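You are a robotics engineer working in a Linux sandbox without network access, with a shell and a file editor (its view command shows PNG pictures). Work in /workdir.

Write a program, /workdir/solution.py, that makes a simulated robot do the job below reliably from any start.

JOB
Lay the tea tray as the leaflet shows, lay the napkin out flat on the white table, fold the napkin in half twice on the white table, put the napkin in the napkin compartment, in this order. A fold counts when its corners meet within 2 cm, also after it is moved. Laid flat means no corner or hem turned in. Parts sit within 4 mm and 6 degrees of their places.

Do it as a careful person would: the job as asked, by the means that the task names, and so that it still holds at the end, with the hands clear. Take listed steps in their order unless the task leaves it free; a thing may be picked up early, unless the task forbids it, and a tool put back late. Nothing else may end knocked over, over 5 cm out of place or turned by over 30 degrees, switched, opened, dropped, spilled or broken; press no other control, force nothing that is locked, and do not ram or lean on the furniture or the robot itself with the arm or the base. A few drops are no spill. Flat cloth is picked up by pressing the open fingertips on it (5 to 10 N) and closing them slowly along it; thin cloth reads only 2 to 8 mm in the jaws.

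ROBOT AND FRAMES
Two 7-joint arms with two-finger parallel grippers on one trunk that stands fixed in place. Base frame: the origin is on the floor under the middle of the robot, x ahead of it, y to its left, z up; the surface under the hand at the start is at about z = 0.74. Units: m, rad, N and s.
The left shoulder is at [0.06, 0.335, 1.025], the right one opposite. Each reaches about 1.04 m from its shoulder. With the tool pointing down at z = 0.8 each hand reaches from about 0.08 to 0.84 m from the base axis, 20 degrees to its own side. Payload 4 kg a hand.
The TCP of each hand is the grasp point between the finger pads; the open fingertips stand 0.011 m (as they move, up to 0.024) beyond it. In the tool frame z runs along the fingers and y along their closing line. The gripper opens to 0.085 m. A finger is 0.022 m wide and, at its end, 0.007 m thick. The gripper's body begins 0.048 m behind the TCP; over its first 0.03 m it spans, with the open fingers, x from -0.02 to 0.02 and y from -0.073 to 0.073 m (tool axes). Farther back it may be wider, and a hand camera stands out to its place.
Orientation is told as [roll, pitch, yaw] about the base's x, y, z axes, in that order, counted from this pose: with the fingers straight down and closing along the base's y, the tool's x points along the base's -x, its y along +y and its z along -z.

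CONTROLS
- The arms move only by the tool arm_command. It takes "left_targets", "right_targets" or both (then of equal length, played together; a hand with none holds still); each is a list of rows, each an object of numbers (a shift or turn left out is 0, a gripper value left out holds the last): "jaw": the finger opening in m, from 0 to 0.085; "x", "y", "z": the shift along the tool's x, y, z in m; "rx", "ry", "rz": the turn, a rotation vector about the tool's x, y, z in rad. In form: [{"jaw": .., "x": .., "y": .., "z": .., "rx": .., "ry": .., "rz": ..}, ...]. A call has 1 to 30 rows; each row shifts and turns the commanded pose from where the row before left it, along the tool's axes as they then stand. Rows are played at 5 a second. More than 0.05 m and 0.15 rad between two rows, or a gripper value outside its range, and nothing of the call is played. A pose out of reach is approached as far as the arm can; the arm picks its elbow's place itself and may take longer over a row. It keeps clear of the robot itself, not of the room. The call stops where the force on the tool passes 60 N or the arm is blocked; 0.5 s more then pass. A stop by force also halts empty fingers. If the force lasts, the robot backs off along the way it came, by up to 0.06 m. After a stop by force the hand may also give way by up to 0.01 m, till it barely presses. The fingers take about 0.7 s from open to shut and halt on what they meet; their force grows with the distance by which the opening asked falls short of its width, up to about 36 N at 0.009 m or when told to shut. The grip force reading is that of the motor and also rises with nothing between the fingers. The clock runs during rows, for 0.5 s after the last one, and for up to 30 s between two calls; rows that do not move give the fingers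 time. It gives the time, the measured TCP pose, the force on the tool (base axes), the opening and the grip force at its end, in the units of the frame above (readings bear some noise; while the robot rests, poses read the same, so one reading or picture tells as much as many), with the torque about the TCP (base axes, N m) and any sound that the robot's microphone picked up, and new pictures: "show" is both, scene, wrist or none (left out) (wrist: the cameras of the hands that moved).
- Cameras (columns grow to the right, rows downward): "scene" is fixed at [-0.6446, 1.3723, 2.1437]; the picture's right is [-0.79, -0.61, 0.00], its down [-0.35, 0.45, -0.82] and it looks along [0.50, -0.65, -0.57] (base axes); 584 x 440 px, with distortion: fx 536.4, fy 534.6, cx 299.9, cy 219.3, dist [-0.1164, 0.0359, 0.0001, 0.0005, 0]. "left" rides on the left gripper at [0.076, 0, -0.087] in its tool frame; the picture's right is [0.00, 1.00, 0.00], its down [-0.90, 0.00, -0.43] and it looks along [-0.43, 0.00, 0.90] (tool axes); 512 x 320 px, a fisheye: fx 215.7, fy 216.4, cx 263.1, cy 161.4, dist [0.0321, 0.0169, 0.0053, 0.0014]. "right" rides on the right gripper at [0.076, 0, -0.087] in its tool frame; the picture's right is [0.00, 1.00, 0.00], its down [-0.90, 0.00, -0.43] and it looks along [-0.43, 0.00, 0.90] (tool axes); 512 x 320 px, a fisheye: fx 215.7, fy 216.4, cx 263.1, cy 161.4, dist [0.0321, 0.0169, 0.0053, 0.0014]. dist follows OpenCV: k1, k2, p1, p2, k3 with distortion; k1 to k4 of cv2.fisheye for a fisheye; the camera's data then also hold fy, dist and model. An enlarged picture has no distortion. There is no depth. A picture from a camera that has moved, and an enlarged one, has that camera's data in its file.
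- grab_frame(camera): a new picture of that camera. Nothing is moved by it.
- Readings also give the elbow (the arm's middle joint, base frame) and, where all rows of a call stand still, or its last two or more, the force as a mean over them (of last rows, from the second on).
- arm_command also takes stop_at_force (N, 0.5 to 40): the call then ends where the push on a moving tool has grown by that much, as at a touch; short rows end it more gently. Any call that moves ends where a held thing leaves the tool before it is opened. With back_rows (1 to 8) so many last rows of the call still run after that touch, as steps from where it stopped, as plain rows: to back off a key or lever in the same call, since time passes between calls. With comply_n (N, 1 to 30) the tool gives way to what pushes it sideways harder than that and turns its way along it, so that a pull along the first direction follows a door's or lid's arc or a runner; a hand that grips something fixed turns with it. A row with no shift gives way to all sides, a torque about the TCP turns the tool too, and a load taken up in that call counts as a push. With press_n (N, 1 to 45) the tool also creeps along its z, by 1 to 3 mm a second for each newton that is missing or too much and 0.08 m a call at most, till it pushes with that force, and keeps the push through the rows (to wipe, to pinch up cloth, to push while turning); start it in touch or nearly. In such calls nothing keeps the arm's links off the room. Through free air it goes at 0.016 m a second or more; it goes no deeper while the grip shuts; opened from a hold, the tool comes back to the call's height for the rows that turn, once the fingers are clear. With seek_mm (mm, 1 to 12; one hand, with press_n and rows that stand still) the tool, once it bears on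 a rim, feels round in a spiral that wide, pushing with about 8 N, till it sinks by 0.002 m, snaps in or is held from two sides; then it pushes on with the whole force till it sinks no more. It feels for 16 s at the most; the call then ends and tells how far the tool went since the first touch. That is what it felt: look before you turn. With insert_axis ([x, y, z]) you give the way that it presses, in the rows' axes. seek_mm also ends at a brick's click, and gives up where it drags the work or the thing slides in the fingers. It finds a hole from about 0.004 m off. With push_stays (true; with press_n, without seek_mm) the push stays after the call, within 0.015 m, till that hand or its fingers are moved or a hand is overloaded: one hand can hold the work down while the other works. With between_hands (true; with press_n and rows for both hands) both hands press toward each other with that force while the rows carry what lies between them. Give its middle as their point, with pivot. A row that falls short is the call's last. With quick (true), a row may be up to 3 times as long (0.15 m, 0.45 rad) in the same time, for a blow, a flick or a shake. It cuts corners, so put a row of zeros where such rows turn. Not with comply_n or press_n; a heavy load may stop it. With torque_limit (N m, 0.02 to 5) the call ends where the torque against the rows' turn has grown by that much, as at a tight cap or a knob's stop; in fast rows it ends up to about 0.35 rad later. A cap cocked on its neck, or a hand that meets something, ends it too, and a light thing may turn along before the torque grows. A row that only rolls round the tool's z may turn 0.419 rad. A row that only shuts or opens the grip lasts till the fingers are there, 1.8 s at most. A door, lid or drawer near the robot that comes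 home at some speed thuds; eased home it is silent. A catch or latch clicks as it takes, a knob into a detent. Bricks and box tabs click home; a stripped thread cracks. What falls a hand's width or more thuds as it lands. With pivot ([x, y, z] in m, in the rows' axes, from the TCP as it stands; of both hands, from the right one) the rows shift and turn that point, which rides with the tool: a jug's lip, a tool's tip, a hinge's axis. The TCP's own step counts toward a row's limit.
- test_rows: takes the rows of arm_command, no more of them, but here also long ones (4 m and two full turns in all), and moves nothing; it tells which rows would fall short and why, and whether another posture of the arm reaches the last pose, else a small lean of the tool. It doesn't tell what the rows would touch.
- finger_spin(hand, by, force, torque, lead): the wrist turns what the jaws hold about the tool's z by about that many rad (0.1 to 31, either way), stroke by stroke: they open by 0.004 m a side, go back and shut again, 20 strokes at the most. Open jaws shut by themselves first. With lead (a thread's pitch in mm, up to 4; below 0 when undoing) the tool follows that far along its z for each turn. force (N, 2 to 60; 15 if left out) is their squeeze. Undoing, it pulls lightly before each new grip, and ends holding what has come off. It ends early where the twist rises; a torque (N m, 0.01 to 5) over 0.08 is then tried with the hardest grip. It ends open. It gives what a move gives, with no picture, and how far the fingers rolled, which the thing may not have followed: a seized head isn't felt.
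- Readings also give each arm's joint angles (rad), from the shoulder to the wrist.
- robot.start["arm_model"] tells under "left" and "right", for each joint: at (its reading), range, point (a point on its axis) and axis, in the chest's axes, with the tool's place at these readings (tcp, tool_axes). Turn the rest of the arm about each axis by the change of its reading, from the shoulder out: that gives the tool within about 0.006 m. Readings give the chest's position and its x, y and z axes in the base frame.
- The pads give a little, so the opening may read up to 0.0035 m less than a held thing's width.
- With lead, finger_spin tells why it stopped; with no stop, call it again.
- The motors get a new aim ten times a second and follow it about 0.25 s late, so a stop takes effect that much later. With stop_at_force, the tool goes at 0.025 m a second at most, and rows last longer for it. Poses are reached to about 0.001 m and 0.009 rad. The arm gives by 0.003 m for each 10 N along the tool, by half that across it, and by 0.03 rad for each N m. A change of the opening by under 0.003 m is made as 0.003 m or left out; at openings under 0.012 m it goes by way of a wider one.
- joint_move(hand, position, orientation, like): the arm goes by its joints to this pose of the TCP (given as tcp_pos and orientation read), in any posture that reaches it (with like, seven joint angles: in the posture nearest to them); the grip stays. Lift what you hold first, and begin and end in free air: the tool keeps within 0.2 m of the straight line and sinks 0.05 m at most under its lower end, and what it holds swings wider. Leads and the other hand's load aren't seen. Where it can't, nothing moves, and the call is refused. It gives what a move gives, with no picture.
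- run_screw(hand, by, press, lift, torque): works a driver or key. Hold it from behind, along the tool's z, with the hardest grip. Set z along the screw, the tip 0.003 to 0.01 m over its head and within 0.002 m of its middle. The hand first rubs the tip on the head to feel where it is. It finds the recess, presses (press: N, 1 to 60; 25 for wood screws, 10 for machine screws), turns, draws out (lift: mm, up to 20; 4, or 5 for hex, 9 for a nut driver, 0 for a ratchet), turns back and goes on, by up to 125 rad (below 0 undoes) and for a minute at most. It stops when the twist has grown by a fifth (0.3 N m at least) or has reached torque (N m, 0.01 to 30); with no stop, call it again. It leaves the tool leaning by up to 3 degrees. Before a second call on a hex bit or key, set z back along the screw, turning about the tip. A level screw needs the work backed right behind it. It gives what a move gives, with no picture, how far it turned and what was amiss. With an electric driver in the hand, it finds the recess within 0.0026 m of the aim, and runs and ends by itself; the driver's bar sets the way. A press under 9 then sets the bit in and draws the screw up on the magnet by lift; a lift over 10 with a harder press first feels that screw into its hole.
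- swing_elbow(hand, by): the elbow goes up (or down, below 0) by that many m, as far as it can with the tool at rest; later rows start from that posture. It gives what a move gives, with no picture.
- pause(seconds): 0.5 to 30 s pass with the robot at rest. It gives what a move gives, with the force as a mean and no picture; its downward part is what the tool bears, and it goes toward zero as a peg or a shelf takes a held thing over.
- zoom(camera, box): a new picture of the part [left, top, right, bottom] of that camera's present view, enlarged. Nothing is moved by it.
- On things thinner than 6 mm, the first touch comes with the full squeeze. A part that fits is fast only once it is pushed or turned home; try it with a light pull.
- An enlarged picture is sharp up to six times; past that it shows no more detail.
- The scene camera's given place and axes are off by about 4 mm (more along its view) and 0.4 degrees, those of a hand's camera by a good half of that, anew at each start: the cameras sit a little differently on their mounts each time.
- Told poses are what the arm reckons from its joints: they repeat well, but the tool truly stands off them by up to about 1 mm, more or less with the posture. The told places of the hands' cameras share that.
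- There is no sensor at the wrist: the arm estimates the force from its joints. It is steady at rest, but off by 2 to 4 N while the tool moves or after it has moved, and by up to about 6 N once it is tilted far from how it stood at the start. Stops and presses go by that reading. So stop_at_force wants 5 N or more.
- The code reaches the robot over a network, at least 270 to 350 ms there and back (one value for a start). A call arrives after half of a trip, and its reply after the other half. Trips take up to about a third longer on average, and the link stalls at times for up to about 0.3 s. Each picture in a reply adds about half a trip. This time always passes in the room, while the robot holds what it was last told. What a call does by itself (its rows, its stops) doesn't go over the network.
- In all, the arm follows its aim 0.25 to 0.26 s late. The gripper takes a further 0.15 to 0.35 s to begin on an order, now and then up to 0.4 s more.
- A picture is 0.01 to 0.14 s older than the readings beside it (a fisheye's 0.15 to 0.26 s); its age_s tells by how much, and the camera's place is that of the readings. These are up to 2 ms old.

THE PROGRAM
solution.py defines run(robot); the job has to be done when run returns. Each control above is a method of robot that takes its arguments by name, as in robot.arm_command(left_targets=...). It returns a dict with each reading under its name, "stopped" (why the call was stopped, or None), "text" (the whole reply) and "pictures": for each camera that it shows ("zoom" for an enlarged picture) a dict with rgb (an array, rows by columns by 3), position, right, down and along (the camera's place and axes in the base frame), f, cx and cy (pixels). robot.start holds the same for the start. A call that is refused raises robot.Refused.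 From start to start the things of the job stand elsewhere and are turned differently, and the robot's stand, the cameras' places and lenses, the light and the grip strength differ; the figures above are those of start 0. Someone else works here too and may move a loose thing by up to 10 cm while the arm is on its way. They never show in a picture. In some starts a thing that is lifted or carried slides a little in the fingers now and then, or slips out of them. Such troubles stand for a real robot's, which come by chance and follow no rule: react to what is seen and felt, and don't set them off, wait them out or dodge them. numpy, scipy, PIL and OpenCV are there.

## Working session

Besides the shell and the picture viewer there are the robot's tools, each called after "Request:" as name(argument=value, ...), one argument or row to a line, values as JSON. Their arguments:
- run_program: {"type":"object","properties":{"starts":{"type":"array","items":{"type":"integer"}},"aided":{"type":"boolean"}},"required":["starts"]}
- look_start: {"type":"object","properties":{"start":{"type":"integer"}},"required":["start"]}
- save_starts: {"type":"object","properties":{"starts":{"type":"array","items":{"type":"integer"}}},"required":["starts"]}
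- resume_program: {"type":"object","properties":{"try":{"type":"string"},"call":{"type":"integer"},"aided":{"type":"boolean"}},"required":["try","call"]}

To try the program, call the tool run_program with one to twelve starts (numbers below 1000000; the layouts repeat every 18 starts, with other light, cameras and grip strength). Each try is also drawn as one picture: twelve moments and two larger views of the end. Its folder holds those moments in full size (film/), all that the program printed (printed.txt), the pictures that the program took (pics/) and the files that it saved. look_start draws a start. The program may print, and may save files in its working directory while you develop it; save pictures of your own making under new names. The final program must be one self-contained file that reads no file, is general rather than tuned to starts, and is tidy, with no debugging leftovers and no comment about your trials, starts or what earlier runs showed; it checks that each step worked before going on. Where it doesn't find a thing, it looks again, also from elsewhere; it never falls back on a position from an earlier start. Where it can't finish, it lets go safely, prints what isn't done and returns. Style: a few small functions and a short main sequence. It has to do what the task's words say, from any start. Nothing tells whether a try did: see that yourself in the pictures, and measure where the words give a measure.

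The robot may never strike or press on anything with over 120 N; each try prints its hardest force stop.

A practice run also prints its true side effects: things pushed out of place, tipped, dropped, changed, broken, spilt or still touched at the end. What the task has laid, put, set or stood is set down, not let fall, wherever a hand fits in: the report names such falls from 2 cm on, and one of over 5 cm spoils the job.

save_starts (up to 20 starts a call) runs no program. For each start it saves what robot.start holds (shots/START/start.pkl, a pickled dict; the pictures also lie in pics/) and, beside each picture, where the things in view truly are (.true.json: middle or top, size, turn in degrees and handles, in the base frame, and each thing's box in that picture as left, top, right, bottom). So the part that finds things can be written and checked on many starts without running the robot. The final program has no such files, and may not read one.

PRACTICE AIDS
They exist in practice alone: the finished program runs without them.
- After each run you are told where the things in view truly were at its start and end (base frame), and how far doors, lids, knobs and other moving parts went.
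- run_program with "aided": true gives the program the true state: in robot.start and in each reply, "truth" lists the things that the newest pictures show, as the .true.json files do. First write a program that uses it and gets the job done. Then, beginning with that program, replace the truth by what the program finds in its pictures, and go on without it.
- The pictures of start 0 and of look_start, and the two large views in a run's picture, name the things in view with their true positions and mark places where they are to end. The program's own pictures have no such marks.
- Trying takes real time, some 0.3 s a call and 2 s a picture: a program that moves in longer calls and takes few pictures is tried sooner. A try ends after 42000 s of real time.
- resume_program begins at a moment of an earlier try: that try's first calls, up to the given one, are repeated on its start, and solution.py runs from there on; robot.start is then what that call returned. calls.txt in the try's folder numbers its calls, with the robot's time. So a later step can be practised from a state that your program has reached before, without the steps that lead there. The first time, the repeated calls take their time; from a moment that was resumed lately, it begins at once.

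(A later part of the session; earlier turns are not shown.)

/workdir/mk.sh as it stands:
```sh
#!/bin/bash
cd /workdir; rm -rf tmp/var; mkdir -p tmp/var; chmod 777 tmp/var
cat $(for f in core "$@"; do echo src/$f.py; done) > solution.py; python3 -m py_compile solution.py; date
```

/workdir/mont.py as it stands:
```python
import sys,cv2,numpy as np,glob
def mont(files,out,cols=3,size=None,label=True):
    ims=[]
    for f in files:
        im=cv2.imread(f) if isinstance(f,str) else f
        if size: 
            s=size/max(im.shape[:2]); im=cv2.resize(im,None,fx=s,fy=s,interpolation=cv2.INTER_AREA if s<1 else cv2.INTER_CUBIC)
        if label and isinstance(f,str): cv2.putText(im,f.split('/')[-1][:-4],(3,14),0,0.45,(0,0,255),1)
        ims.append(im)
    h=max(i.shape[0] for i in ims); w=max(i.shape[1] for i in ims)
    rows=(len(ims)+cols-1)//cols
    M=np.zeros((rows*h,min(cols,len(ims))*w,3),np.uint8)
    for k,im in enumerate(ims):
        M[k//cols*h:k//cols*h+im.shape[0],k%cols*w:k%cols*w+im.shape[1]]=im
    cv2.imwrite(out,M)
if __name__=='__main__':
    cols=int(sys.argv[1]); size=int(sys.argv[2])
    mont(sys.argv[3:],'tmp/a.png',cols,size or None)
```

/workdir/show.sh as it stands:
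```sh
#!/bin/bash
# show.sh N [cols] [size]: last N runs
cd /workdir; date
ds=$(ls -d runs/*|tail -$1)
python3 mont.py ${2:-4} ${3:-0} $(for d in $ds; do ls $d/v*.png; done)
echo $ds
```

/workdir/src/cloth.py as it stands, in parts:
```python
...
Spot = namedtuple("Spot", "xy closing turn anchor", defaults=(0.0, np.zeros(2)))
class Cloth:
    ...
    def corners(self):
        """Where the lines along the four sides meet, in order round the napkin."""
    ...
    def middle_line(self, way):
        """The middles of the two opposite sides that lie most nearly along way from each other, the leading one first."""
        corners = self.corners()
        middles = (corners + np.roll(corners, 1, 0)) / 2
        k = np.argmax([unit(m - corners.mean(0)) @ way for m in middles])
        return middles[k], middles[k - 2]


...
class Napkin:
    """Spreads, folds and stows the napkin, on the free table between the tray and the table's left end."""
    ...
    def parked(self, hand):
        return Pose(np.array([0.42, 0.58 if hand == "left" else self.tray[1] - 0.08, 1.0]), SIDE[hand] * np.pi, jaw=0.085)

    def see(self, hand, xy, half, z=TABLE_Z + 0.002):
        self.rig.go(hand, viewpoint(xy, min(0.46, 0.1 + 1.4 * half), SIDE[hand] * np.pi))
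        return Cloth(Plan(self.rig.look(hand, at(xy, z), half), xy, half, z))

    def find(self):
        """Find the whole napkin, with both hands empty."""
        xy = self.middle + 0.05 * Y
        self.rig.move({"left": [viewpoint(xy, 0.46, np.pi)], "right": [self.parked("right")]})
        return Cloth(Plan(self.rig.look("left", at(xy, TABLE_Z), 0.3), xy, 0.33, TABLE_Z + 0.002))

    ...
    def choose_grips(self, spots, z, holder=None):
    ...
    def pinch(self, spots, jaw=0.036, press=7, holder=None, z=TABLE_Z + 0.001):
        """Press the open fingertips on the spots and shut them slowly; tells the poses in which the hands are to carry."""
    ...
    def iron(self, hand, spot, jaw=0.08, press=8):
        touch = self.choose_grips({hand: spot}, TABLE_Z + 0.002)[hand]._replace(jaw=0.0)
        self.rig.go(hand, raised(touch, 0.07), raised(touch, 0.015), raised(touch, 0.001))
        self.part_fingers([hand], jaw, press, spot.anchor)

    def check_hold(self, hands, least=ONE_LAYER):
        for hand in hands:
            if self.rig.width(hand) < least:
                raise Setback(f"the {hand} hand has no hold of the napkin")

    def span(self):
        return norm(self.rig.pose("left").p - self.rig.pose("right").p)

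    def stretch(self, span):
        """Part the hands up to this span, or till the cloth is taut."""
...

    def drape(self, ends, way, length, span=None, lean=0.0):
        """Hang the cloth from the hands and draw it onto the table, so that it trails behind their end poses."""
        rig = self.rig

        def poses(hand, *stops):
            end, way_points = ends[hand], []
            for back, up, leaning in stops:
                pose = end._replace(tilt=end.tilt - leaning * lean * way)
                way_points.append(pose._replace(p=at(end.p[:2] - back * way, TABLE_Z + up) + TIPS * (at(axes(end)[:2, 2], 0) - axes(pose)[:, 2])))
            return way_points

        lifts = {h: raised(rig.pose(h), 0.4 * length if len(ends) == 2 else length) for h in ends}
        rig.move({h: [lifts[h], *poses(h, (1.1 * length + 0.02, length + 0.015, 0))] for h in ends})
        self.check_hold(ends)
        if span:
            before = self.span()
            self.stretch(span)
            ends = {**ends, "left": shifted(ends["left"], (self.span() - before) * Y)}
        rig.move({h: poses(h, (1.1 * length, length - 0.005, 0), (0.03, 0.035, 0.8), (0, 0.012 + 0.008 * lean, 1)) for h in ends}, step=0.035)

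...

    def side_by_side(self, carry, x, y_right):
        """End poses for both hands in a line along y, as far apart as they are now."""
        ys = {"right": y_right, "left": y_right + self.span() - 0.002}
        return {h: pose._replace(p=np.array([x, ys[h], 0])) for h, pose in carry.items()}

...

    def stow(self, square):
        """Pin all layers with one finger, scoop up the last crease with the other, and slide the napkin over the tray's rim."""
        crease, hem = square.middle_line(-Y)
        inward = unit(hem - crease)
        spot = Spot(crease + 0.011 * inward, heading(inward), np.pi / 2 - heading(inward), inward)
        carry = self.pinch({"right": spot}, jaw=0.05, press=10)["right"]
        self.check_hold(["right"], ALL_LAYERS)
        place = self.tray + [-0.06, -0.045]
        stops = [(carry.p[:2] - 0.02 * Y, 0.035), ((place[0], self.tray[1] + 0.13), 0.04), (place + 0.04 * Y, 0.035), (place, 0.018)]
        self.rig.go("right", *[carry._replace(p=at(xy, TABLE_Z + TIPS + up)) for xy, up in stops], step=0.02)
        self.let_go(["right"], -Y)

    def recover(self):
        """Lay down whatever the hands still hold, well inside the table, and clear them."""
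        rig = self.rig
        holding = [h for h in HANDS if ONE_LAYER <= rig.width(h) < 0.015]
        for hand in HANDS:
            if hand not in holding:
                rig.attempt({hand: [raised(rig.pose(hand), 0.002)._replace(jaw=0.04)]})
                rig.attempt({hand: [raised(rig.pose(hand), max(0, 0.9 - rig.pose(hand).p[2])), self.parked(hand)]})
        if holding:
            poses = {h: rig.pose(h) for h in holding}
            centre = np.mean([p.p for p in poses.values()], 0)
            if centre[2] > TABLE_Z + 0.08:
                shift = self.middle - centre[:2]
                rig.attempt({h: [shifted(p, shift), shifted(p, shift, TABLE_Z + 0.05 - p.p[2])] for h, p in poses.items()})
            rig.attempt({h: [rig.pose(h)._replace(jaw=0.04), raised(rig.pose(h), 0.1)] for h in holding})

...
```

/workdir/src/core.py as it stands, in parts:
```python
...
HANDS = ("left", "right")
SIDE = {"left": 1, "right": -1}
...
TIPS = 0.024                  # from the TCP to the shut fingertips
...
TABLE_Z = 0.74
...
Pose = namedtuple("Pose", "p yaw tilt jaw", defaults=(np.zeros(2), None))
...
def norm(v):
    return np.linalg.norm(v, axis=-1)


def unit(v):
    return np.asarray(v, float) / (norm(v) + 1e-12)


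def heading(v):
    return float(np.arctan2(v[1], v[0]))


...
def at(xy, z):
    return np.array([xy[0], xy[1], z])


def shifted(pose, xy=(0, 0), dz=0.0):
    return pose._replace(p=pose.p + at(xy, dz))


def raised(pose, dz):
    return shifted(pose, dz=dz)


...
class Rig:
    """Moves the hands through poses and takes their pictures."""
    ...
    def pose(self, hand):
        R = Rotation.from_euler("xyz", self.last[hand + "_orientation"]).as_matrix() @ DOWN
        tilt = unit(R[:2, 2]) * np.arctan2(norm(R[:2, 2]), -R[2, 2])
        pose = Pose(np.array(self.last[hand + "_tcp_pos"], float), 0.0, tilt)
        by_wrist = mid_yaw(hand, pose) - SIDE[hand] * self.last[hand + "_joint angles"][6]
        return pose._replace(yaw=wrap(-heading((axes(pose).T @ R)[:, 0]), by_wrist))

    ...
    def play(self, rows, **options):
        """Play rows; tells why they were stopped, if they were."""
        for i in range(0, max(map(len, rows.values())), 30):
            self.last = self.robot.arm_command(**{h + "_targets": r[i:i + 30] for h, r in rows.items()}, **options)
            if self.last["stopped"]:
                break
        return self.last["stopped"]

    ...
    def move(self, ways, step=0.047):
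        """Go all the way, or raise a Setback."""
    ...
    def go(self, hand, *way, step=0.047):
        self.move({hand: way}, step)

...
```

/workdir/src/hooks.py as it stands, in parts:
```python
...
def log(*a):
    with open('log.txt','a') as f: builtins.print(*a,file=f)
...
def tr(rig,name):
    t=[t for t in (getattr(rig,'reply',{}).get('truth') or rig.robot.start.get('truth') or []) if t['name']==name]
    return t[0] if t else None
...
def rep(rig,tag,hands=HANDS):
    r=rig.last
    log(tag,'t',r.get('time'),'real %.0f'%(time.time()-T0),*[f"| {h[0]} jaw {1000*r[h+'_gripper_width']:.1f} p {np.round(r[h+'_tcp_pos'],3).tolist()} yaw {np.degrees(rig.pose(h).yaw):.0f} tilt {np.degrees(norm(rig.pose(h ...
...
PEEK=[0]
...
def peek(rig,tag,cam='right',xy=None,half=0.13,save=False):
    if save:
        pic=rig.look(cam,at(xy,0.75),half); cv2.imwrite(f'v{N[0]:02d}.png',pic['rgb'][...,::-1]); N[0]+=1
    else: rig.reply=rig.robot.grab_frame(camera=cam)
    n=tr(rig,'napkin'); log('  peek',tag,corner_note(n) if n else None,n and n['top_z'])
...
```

```bash
cd /workdir && cat runs/031_start12/log.txt | cut -c1-200; ./show.sh 1 4 300
```

```text
VIEW 0 area 0.51 sides [137, 274, 135, 273] misfit [7, 5] (('open 0.50 PAIRS', [(2, 1, [3, 3]), (3, 0, [3, 2])], [0.464, 0.077, 0.741]), 0.754)
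  peek ironed 0 ('open 0.51 PAIRS', [(2, 1, [2, 5]), (3, 0, [0, 2])], [0.465, 0.077, 0.742]) 0.752
   t 92.1 real 363 | r jaw 80.4 p [0.585, 0.084, 0.798] yaw -178 tilt 0 F [1, 1, 0]
  peek ironed 1 ('open 0.51 PAIRS', [(2, 1, [-8, -5]), (3, 0, [0, -1])], [0.47, 0.09, 0.741]) 0.751
   t 100.1 real 404 | r jaw 80.0 p [0.583, 0.173, 0.798] yaw -179 tilt 5 F [0, 2, -1]
  peek ironed -1 ('open 0.51 PAIRS', [(2, 1, [-8, -3]), (3, 0, [-1, -1])], [0.471, 0.084, 0.741]) 0.75
   t 108.4 real 449 | r jaw 80.4 p [0.588, -0.004, 0.799] yaw -178 tilt 0 F [1, 1, -1]
VIEW 1 area 0.50 sides [134, 272, 135, 275] misfit [4, 3] (('open 0.51 PAIRS', [(2, 1, [-8, -3]), (3, 0, [-1, -1])], [0.471, 0.084, 0.741]), 0.75)
true-seen middle -4.9
  hold t 143.2 real 688 | l jaw 2.9 p [0.584, 0.097, 0.785] yaw 183 tilt 0 F [0, -1, 0] | r jaw 2.9 p [0.483, 0.092, 0.784] yaw 2 tilt 28 F [3, 1, -1]
  corners-hand [[-100, -109, -43], [-110, 85, -43], [-116, 85, -44], [-97, -117, -43]]
  hold t 146.0 real 715 | l jaw 2.9 p [0.584, 0.156, 0.889] yaw 183 tilt 0 F [0, 0, 1] | r jaw 2.9 p [0.482, 0.152, 0.886] yaw 3 tilt 28 F [1, 0, -1]
  corners-hand [[-98, -20, -134], [-107, 8, -116], [-113, 2, -121], [-102, -23, -144]]
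  laid t 149.5 real 753 | l jaw 2.9 p [0.585, 0.015, 0.776] yaw 183 tilt 0 F [1, 1, 1] | r jaw 2.9 p [0.482, 0.01, 0.774] yaw 2 tilt 28 F [3, 1, 3]
  peek laid ('open 0.21 SPREAD 29', [[-6, -1], [-5, -3], [-9, -1], [20, 4]], [0.476, 0.104, 0.742]) 0.782
VIEW 2 area 0.26 sides [141, 142, 136, 137] misfit [15, 11] (('open 0.25 SPREAD 27', [[-7, -1], [-4, -2], [-8, -1], [19, 3]], [0.476, 0.106, 0.742]), 0.768)
  peek ironed 1 ('open 0.27 SPREAD 28', [[-6, 0], [-5, -2], [-9, -1], [19, 2]], [0.474, 0.108, 0.742]) 0.763
  peek ironed -1 ('open 0.28 SPREAD 29', [[-5, 1], [-7, -4], [-9, 1], [20, 3]], [0.473, 0.108, 0.742]) 0.757
VIEW 3 area 0.27 sides [148, 138, 142, 143] misfit [14, 12] (('open 0.28 SPREAD 29', [[-5, 1], [-7, -4], [-9, 1], [20, 3]], [0.473, 0.108, 0.742]), 0.757)
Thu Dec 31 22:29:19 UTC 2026
runs/031_start12
```

View /workdir/tmp/a.png

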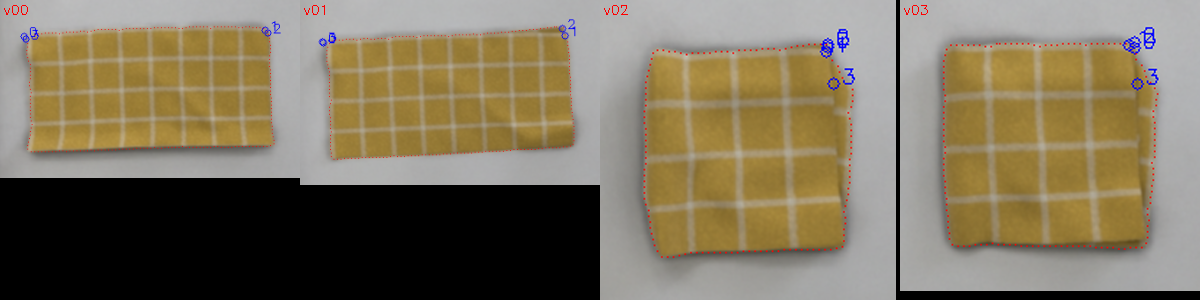

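```bash
cd /workdir && python3 - <<'E'
s=open('src/cloth.py').read()
old=s[s.index("    def drape("):s.index("    def side_by_side")]
new='''    def drape(self, ends, way, length, span=None, run=None):
        """Hang the cloth from the hands and swing it down onto the table, so that it trails taut behind their end poses."""
        rig = self.rig
        run = run or 1.4 * length

        def arc(hand, *angles, lift=0.0):
            return [ends[hand]._replace(p=at(ends[hand].p[:2] - run * (1 - np.sin(a)) * way, TABLE_Z + TIPS + 0.012 + length * np.cos(a) + lift)) for a in angles]

        lifts = {h: raised(rig.pose(h), 0.4 * length if len(ends) == 2 else length) for h in ends}
        rig.move({h: [lifts[h], *arc(h, 0, lift=0.01)] for h in ends})
        self.check_hold(ends)
        if span:
            before = self.span()
            self.stretch(span)
            ends = {**ends, "left": shifted(ends["left"], (self.span() - before) * Y)}
        rig.move({h: arc(h, *np.linspace(0, np.pi / 2, 13)[1:]) for h in ends})

    def let_go(self, hands, way=(0, 0), jaw=0.04):
        poses = {h: self.rig.pose(h)._replace(jaw=jaw) for h in hands}
        self.rig.move({h: [p, shifted(p, 0.004 * np.array(way)), shifted(p, 0.02 * np.array(way), 0.08)] for h, p in poses.items()})

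'''
s=s.replace(old,new)
old=s[s.index("    def stow("):s.index("    def recover")]
new='''    def stow(self, square):
        """Take the last crease, which still stands up, and slide the napkin over the tray's rim."""
        rig = self.rig
        crease, hem = square.middle_line(-Y)
        inward = unit(hem - crease)
        spot = Spot(crease + 0.012 * inward, heading(inward), np.pi / 2 - heading(inward))
        grip = self.choose_grips({"right": spot}, TABLE_Z + 0.006)["right"]._replace(jaw=0.055)
        rig.go("right", raised(grip, 0.08), raised(grip, 0.02), grip)
        rig.play({"right": [{"jaw": j} for j in (0.04, 0.025, 0.012, 0.0, 0.0)]})
        self.check_hold(["right"])
        place = self.tray + [-0.06, -0.05]
        stops = [(spot.xy - 0.03 * Y, 0.033), ((place[0], self.tray[1] + 0.11), 0.035), (place + 0.05 * Y, 0.03), (place, 0.014)]
        rig.go("right", *[Pose(at(xy, TABLE_Z + TIPS + up), grip.yaw + spot.turn) for xy, up in stops], step=0.015)
        self.check_hold(["right"])
        self.let_go(["right"], -Y)

'''
s=s.replace(old,new)
open('src/cloth.py','w').write(s)
E
cat > src/e15.py <<'E'
def run(robot):
    rig = Rig(robot)
    nap=Napkin(rig,np.array([0.505,-0.23]))
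    strip=nap.find()
    c=np.array(tr(rig,'napkin')['own_corners'])[:,:2]
    ends=np.array(strip.middle_line(X)); along = unit(ends[0] - ends[1]); across=np.array([-along[1],along[0]])
    err=(c.mean(0)-ends[1])@across; log('true-seen middle %.1f'%(1000*err))
    ends=ends+(err+0.0065)*across
    PEEK[0]=1
    nap.pinch({h: Spot(xy - 0.018 * SIDE[h] * along, heading(across)) for h, xy in zip(HANDS, ends)}, jaw=0.068, press=18)
    shift = (nap.right + 0.02 - strip.centre[1]) * Y - 0.04*X
    nap.drape({h: shifted(rig.pose(h), shift) for h in HANDS}, -Y, 0.115)
    PEEK[0]=0
    peek(rig,'laid')
    nap.let_go(HANDS)
    rig.go('left',nap.parked('left'))
    sq=nap.see('right',np.array([strip.centre[0]-0.04,nap.right+0.07]),0.14)
    PEEK[0]=1
    nap.stow(sq)
    sq=nap.see('right',nap.tray-0.06*X,0.17)
E
./mk.sh cloth hooks e15
```

```text
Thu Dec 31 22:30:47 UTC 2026
```

Request:
resume_program(
  try="014_start12",
  call=22,
  aided=true,
)

```text
start 12: the program ran to its end; ended at 144 s after 22 calls; force stops 0; side effects: none; picture: runs/032_start12/film.png
truly, at the start (base frame, m): coaster middle [0.543, -0.565, 0.748], turned -109.0 degrees; teacup middle [0.568, -0.47, 0.773], turned 114.0 degrees; teacup cover middle [0.372, -0.51, 0.753], turned 176.0 degrees; sugar pot middle [0.716, -0.43, 0.761], turned 135.0 degrees; sugar pot lid middle [0.648, -0.561, 0.753], turned 82.0 degrees; creamer middle [0.4, -0.396, 0.766], turned -74.0 degrees; napkin middle [0.49, 0.098, 0.764], its own corners [[0.541, 0.122, 0.741], [0.493, 0.183, 0.76], [0.429, 0.166, 0.743], [0.544, 0.082, 0.757]], 21% lying open; white table top [0.645, -0.03, 0.74], turned 90.0 degrees; napkin compartment top [0.445, -0.23, 0.746], turned -90.0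 degrees; tea tray middle [0.505, -0.23, 0.749], turned -90.0 degrees; leaflet middle [0.842, -0.164, 0.873], turned -93.0 degrees
truly, at the end (base frame, m): coaster middle [0.543, -0.565, 0.748], turned -109.0 degrees; teacup middle [0.568, -0.47, 0.773], turned 114.0 degrees; teacup cover middle [0.372, -0.51, 0.753], turned 176.0 degrees; sugar pot middle [0.716, -0.43, 0.761], turned 135.0 degrees; sugar pot lid middle [0.648, -0.561, 0.753], turned 82.0 degrees; creamer middle [0.4, -0.396, 0.766], turned -74.0 degrees; napkin middle [0.445, -0.232, 0.75], its own corners [[0.384, -0.17, 0.747], [0.384, -0.169, 0.75], [0.388, -0.157, 0.747], [0.388, -0.161, 0.747]], 25% lying open; white table top [0.645, -0.03, 0.74], turned 90.0 degrees; napkin compartment top [0.445, -0.23, 0.746], turned -90.0 degrees; tea tray middle [0.505, -0.23, 0.749], turned -90.0 degrees
```

```bash
cd /workdir && cat runs/032_start12/log.txt | cut -c1-200; ./show.sh 1 4 300
```

```text
VIEW 0 area 0.51 sides [136, 274, 135, 273] misfit [6, 5] (('open 0.50 PAIRS', [(2, 1, [3, 3]), (3, 0, [3, 2])], [0.464, 0.077, 0.741]), 0.754)
true-seen middle -3.3
  hold t 98.5 real 121 | l jaw 2.9 p [0.576, 0.087, 0.784] yaw 182 tilt 0 F [-1, 1, 0] | r jaw 3.2 p [0.474, 0.084, 0.782] yaw 2 tilt 28 F [1, 1, -2]
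  corners-hand [[-106, -111, -43], [-108, 90, -43], [-102, 101, -43], [-104, -110, -43]]
  hold t 100.9 real 142 | l jaw 2.9 p [0.536, 0.136, 0.902] yaw 182 tilt 0 F [0, 1, 1] | r jaw 3.2 p [0.433, 0.132, 0.901] yaw 2 tilt 28 F [2, 1, 0]
  corners-hand [[-98, -4, -136], [-98, 12, -119], [-90, 10, -135], [-96, -5, -139]]
  laid t 104.7 real 178 | l jaw 2.9 p [0.536, -0.026, 0.776] yaw 182 tilt 0 F [2, 1, 1] | r jaw 3.2 p [0.434, -0.028, 0.776] yaw 2 tilt 28 F [1, 0, 0]
  peek laid ('open 0.19 SPREAD 24', [[-5, -12], [-3, -1], [5, 10], [4, 5]], [0.441, 0.048, 0.741]) 0.78
VIEW 1 area 0.25 sides [142, 140, 118, 140] misfit [6, 5] (('open 0.23 SPREAD 25', [[-6, -13], [-3, 1], [5, 10], [4, 4]], [0.442, 0.049, 0.741]), 0.772)
  hold t 132.6 real 317 | r jaw 2.9 p [0.494, -0.065, 0.771] yaw -188 tilt 0 F [2, 2, 2]
  corners-hand [[-59, 100, -30], [-54, 111, -28], [-49, 123, -30], [-50, 117, -30]]
  hold t 137.9 real 366 | r jaw 4.0 p [0.444, -0.28, 0.778] yaw -180 tilt 0 F [1, 2, 1]
  corners-hand [[-60, 111, -31], [-60, 111, -28], [-56, 124, -31], [-56, 119, -31]]
VIEW 2 area 0.27 sides [142, 137, 141, 143] misfit [7, 5] (('open 0.25 SPREAD 14', [[-2, -6], [-2, -5], [2, 7], [2, 3]], [0.386, -0.164, 0.748]), 0.771)
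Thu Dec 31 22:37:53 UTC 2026
runs/032_start12
```

```bash
cd /workdir
python3 - <<'E'
s=open('/workdir/src/cloth.py').read()
old=s[s.index("    def drape("):s.index("    def let_go")]
new='''    def drape(self, ends, way, length, span=None, run=None):
        """Hang the cloth from the hands and draw it onto the table, so that it trails taut behind their end poses."""
        rig = self.rig
        run = run or length + 0.08
        slack = run - length
        slope = [(run, length + 0.005), (run - 0.6 * slack - 0.02, length - 0.02), (0.4 * slack + 0.02, 0.02), (0, 0)]
        paths = {h: [end._replace(p=at(end.p[:2] - back * way, TABLE_Z + TIPS + 0.012 + up)) for back, up in slope] for h, end in ends.items()}
        rig.move({h: [raised(rig.pose(h), 0.4 * length if len(ends) == 2 else length), paths[h][0]] for h in ends})
        self.check_hold(ends)
        if span:
            before = self.span()
            self.stretch(span)
            paths["left"] = [shifted(pose, (self.span() - before) * Y) for pose in paths["left"]]
        rig.move({h: path[1:] for h, path in paths.items()}, step=0.03)

'''
open('/workdir/src/cloth.py','w').write(s.replace(old,new))
E
grep -n zoom runs/030_start7/calls.txt | head -6;  grep -n zoom runs/030_start3/calls.txt | head -9; grep -n zoom runs/030_start4/calls.txt | head -6
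cat > src/e16.py <<'E'
def run(robot):
    rig = Rig(robot)
    nap=Napkin(rig,np.array([0.505,-0.08]))
    cloth=nap.find()
    rig.go('left',nap.parked('left'))
    for k in range(2):
        C=cloth.corners(); d=[norm(cloth.outline-c).min() for c in C]; log('short',np.round(d,3))
        c=C[np.argmax(d)]; inward=unit(C.mean(0)-c)
        if k==1: c=C[np.argmax(C@[1,-1])]; inward=unit(C.mean(0)-c)
        nap.iron('right',Spot(c+0.065*inward,heading(inward),0,inward))
        rep(rig,'ironed',['right'])
        cloth=nap.find()
        rig.go('left',nap.parked('left'))
E
./mk.sh cloth hooks e16
```

```text
4:4 11.6 s zoom
11:11 39.2 s zoom
20:20 68.8 s zoom
33:33 104.1 s zoom
45:45 138.8 s zoom
52:52 172.0 s zoom
4:4 11.6 s zoom
11:11 32.0 s zoom
20:20 67.4 s zoom
29:29 98.2 s zoom
42:42 136.6 s zoom
49:49 157.6 s zoom
57:57 185.3 s zoom
69:69 214.7 s zoom
75:75 228.0 s zoom
4:4 12.2 s zoom
11:11 37.4 s zoom
20:20 63.6 s zoom
33:33 99.1 s zoom
45:45 137.6 s zoom
53:53 166.5 s zoom
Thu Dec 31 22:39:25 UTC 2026
```

Request:
resume_program(
  try="030_start7",
  call=33,
  aided=true,
)

```text
start 7: the program ran to its end; ended at 145 s after 15 calls; force stops 0; side effects: none; picture: runs/033_start7/film.png
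truly, at the start (base frame, m): coaster middle [0.618, -0.35, 0.748], turned -149.0 degrees; teacup middle [0.797, -0.225, 0.773], turned -95.0 degrees; teacup cover middle [0.496, -0.379, 0.753], turned 51.0 degrees; sugar pot middle [0.604, -0.241, 0.761], turned 2.0 degrees; sugar pot lid middle [0.63, -0.475, 0.753], turned 136.0 degrees; creamer middle [0.423, -0.244, 0.766], turned 80.0 degrees; napkin middle [0.423, 0.24, 0.76], its own corners [[0.477, 0.258, 0.741], [0.423, 0.329, 0.744], [0.374, 0.301, 0.741], [0.437, 0.124, 0.778]], 24% lying open; white table top [0.645, 0.12, 0.74], turned 90.0 degrees; napkin compartment top [0.445, -0.08, 0.746], turned -90.0 degrees; tea tray middle [0.505, -0.08, 0.749], turned -90.0 degrees; leaflet middle [0.862, 0.088, 0.873], turned -90.0 degrees
truly, at the end (base frame, m): coaster middle [0.618, -0.35, 0.748], turned -149.0 degrees; teacup middle [0.797, -0.225, 0.773], turned -95.0 degrees; teacup cover middle [0.496, -0.379, 0.753], turned 51.0 degrees; sugar pot middle [0.604, -0.241, 0.761], turned 2.0 degrees; sugar pot lid middle [0.63, -0.475, 0.753], turned 136.0 degrees; creamer middle [0.423, -0.244, 0.766], turned 80.0 degrees; napkin middle [0.501, 0.204, 0.741], its own corners [[0.638, 0.064, 0.745], [0.638, 0.335, 0.741], [0.366, 0.342, 0.744], [0.382, 0.084, 0.761]], 97% lying open; white table top [0.645, 0.12, 0.74], turned 90.0 degrees; napkin compartment top [0.445, -0.08, 0.746], turned -90.0 degrees; tea tray middle [0.505, -0.08, 0.749], turned -90.0 degrees
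```

```bash
cd /workdir && cat runs/033_start7/log.txt | cut -c1-200; python3 mont.py 6 250 runs/033_start7/v*.png runs/030_start2/v0[1-5].png runs/030_start0/v0[23].png runs/030_start5/v0[45].png
```

```text
VIEW 0 area 1.00 sides [277, 272, 265, 272] misfit [17, 12] (('open 0.96', [[0.628, 0.104, 0.749], [0.634, 0.373, 0.742], [0.361, 0.386, 0.745], [0.388, 0.138, 0.747]]), 0.749)
short [0.017 0.003 0.    0.002]
ironed t 119.7 real 639 | r jaw 79.5 p [0.376, 0.128, 0.802] yaw -45 tilt 0 F [-1, 0, -1]
VIEW 1 area 1.02 sides [278, 276, 269, 270] misfit [11, 5] (('open 0.98', [[0.612, 0.087, 0.747], [0.615, 0.357, 0.742], [0.343, 0.366, 0.745], [0.356, 0.106, 0.761]]), 0.761)
short [0.011 0.001 0.    0.002]
ironed t 137.3 real 684 | r jaw 80.0 p [0.598, 0.106, 0.802] yaw -135 tilt 0 F [0, 0, -2]
VIEW 2 area 1.01 sides [273, 275, 274, 269] misfit [10, 5] (('open 0.97', [[0.638, 0.064, 0.745], [0.638, 0.335, 0.741], [0.366, 0.342, 0.744], [0.382, 0.084, 0.761]]), 0.761)
```

View /workdir/tmp/a.png

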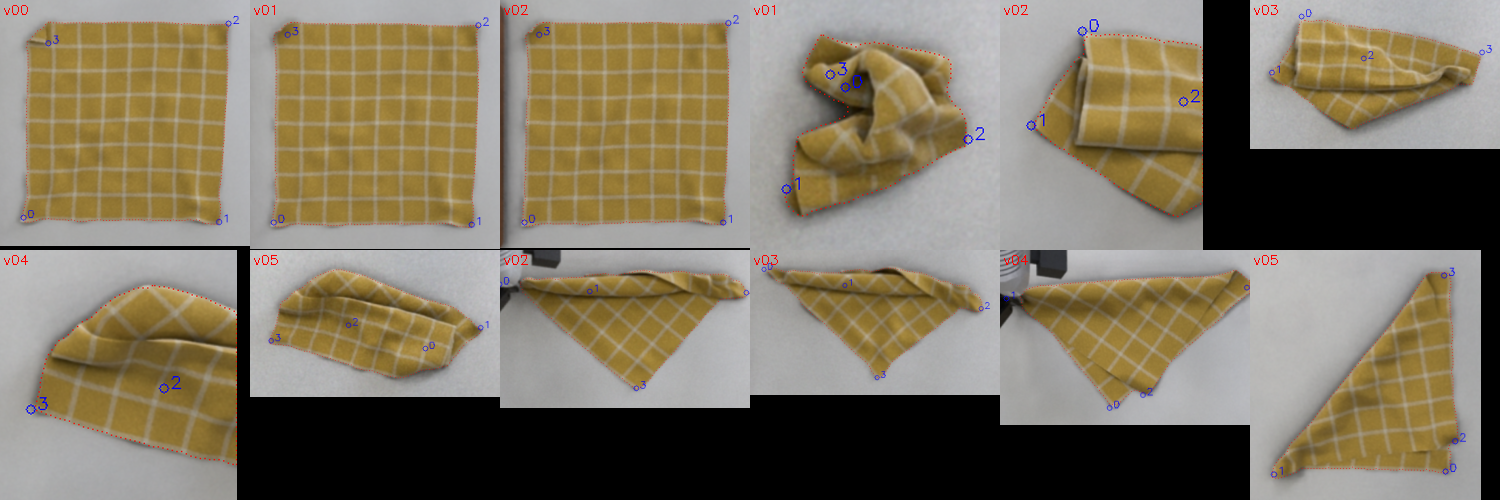

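```bash
cd /workdir; cat src/core.py
```

```text
from collections import namedtuple

import cv2
import numpy as np
from scipy.spatial.transform import Rotation

HANDS = ("left", "right")
SIDE = {"left": 1, "right": -1}
SHOULDER = {h: np.array([0.06, 0.335 * SIDE[h], 1.025]) for h in HANDS}
WRIST = 0.31                  # from the TCP to the wrist centre
NEAR, REACH = 0.27, 0.715     # from the shoulder to the wrist centre
TIPS = 0.024                  # from the TCP to the shut fingertips
DOWN = np.diag([-1.0, 1.0, -1.0])
TABLE_Z = 0.74
X, Y = np.eye(2)

# Balls (x, y, z, radius in tool axes) that stand for the hand, its camera and the wrist.
HAND_BALLS = np.array([
    [0, 0.02, -0.005, 0.02], [0, -0.02, -0.005, 0.02], [0, 0.04, -0.06, 0.027], [0, -0.04, -0.06, 0.027],
    [0, 0, -0.11, 0.045], [0, 0, -0.18, 0.048], [0, 0, -0.25, 0.05], [0, 0, -0.31, 0.065],
    [0.076, 0, -0.095, 0.028], [0.06, 0.025, -0.17, 0.03], [0.06, -0.025, -0.17, 0.03], [-0.05, 0, -0.11, 0.025]])

# tilt is a level vector: the way the fingers lean, as long as the angle.
Pose = namedtuple("Pose", "p yaw tilt jaw", defaults=(np.zeros(2), None))


class Setback(Exception):
    """A step did not work; the caller looks again and starts it anew."""


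# ---------------------------------------------------------------- geometry

def norm(v):
    return np.linalg.norm(v, axis=-1)


def unit(v):
    return np.asarray(v, float) / (norm(v) + 1e-12)


def heading(v):
    return float(np.arctan2(v[1], v[0]))


def toward(angle):
    return np.array([np.cos(angle), np.sin(angle)])


def wrap(a, middle=0.0, period=2 * np.pi):
    return (a - middle + period / 2) % period - period / 2 + middle


def at(xy, z):
    return np.array([xy[0], xy[1], z])


def shifted(pose, xy=(0, 0), dz=0.0):
    return pose._replace(p=pose.p + at(xy, dz))


def raised(pose, dz):
    return shifted(pose, dz=dz)


def axes(pose):
    lean = Rotation.from_rotvec([pose.tilt[1], -pose.tilt[0], 0.0])
    return (lean * Rotation.from_euler("z", pose.yaw)).as_matrix() @ DOWN


def arm_span(hand, pose):
    """From the shoulder to the wrist centre."""
    return pose.p - WRIST * axes(pose)[:, 2] - SHOULDER[hand]


def mid_yaw(hand, pose):
    """The yaw at which the wrist is in the middle of its range."""
    return heading(arm_span(hand, pose)) + np.pi * SIDE[hand]


def in_reach(hand, pose):
    """The pose, leaned as far as the arm needs to get there."""
    out = unit((pose.p - SHOULDER[hand])[:2])
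    while norm(pose.tilt) < 1.3:
        span = norm(arm_span(hand, pose))
        if NEAR <= span <= REACH:
            break
        pose = pose._replace(tilt=pose.tilt + 0.004 * np.sign(span - NEAR) * out)
    return pose


def blend(a, b, s):
    return Pose(*(u + s * (v - u) for u, v in zip(a[:3], b[:3])), b.jaw)


def row_between(a, b):
    R = axes(a)
    step = (*(R.T @ (b.p - a.p)), *Rotation.from_matrix(R.T @ axes(b)).as_rotvec())
    row = dict(zip(("x", "y", "z", "rx", "ry", "rz"), map(float, step)))
    return row if b.jaw is None else {**row, "jaw": float(b.jaw)}


def hand_balls(pose):
    return pose.p + HAND_BALLS[:, :3] @ axes(pose).T


def hand_gap(a, b):
    return (norm(hand_balls(a)[:, None] - hand_balls(b)) - HAND_BALLS[:, 3] - HAND_BALLS[:, 3, None]).min()


# ---------------------------------------------------------------- pictures

def project(pic, points):
    """The pixels at which a hand camera's picture shows these points."""
    rays = (points - pic["position"]) @ np.array([pic["right"], pic["down"], pic["along"]]).T
    if pic.get("model") == "fisheye":
        r = norm(rays[..., :2]) + 1e-12
        t = np.arctan2(r, rays[..., 2])
        scale = t * (1 + sum(k * t ** (2 * i + 2) for i, k in enumerate(pic["dist"]))) / r
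    else:
        scale = 1 / np.maximum(rays[..., 2], 1e-6)
    return rays[..., :2] * scale[..., None] * [pic["f"], pic.get("fy", pic["f"])] + [pic["cx"], pic["cy"]]


class Plan:
    """A picture redrawn as a map of a level plane: rows run along x, columns along y."""

    def __init__(self, pic, centre, half, z, res=0.001):
        steps = np.arange(-round(half / res), round(half / res) + 1) * res
        self.res = res
        self.xy = np.stack(np.meshgrid(centre[0] + steps, centre[1] + steps, indexing="ij"), -1)
        pixels = project(pic, np.dstack([self.xy, np.full(self.xy.shape[:2], z)]))
        self.rgb = cv2.remap(pic["rgb"], pixels.astype(np.float32), None, cv2.INTER_LINEAR).astype(np.float32)

    def colours(self):
        """The map's colours as parts of the white table's."""
        rgb = cv2.GaussianBlur(self.rgb, (0, 0), 0.7)
        grey = rgb[(rgb.min(2) > 0.72 * rgb.max(2)) & (rgb.sum(2) > 150)]
        return rgb / (np.median(grey, 0) if len(grey) else 255.0)


# ---------------------------------------------------------------- the robot

class Rig:
    """Moves the hands through poses and takes their pictures."""

    def __init__(self, robot):
        self.robot = robot
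        self.last = robot.start

    def pose(self, hand):
        R = Rotation.from_euler("xyz", self.last[hand + "_orientation"]).as_matrix() @ DOWN
        tilt = unit(R[:2, 2]) * np.arctan2(norm(R[:2, 2]), -R[2, 2])
        pose = Pose(np.array(self.last[hand + "_tcp_pos"], float), 0.0, tilt)
        by_wrist = mid_yaw(hand, pose) - SIDE[hand] * self.last[hand + "_joint angles"][6]
        return pose._replace(yaw=wrap(-heading((axes(pose).T @ R)[:, 0]), by_wrist))

    def width(self, hand):
        return self.last[hand + "_gripper_width"]

    def settle(self):
        """Bring both arms into one posture: elbows up, wrists in the middle of their range."""
        for hand in ("right", "left"):
            s = SIDE[hand]
            self.last = self.robot.joint_move(hand=hand, position=[0.41, 0.30 * s, 1.10], orientation=[0.0, 0.0, s * np.pi / 2],
                                              like=[0.1, 0.1, 0.0, 1.5, 0.0, 1.5, 1.5])

    def rows(self, ways, step):
        """Rows that take the hands through their ways of poses, in step with each other."""
        now = {h: self.pose(h) for h in ways}
        rows = {h: [] for h in ways}
        for goals in zip(*ways.values()):
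            goals = {h: in_reach(h, g) for h, g in zip(ways, goals)}
            count = int(max(norm(g.p - now[h].p) / step for h, g in goals.items())) + 1
            while True:
                stops = {h: [now[h]] + [in_reach(h, blend(now[h], g, (k + 1) / count)) for k in range(count)] for h, g in goals.items()}
                new = {h: [row_between(a, b) for a, b in zip(s, s[1:])] for h, s in stops.items()}
                turn = max(max(norm([r["rx"], r["ry"], r["rz"]]) for n in new.values() for r in n),
                           max(abs(g.yaw - now[h].yaw) / count for h, g in goals.items()))
                if turn < 0.145 or count > 90:
                    break
                count = max(count + 1, int(count * turn / 0.145))
            for h in ways:
                rows[h] += new[h]
            now = goals
        return rows

    def play(self, rows, **options):
        """Play rows; tells why they were stopped, if they were."""
        for i in range(0, max(map(len, rows.values())), 30):
            self.last = self.robot.arm_command(**{h + "_targets": r[i:i + 30] for h, r in rows.items()}, **options)
            if self.last["stopped"]:
                break
        return self.last["stopped"]

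    def attempt(self, ways, step=0.047, **options):
        return self.play(self.rows(ways, step), **options)

    def move(self, ways, step=0.047):
        """Go all the way, or raise a Setback."""
        stopped = self.attempt(ways, step)
        if stopped:
            raise Setback(stopped)
        for hand, way in ways.items():
            if norm(self.pose(hand).p - way[-1].p) > 0.02:
                raise Setback(f"the {hand} hand did not get to its place")

    def go(self, hand, *way, step=0.047):
        self.move({hand: way}, step)

    def look(self, hand, centre, half):
        """An enlarged picture of what lies within half of a point."""
        pose = self.pose(hand)
        R = axes(pose)
        lens = dict(position=pose.p + R @ [0.076, 0, -0.087], right=R[:, 1], down=R @ [-0.902, 0, -0.431], along=R @ [-0.431, 0, 0.902],
                    f=215.7, cx=263.1, cy=161.4, model="fisheye", dist=[0.0321, 0.0169, 0.0053, 0.0014])
        pixels = project(lens, centre + half * np.array([at(toward(a), 0) for a in np.arange(16) * np.pi / 8]))
        box = np.clip([*pixels.min(0), *pixels.max(0)], 0, [512, 320, 512, 320])
        self.reply = self.robot.zoom(camera=hand, box=[int(b) for b in box])
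        return self.reply["pictures"]["zoom"]


def viewpoint(xy, height, yaw):
    """The pose that holds the camera over a point, with the open fingers out of the way."""
    pose = Pose(np.zeros(3), yaw, -0.17 * toward(yaw), 0.085)
    return pose._replace(p=at(xy, TABLE_Z + height) - axes(pose) @ [0.076, 0, -0.087])
```

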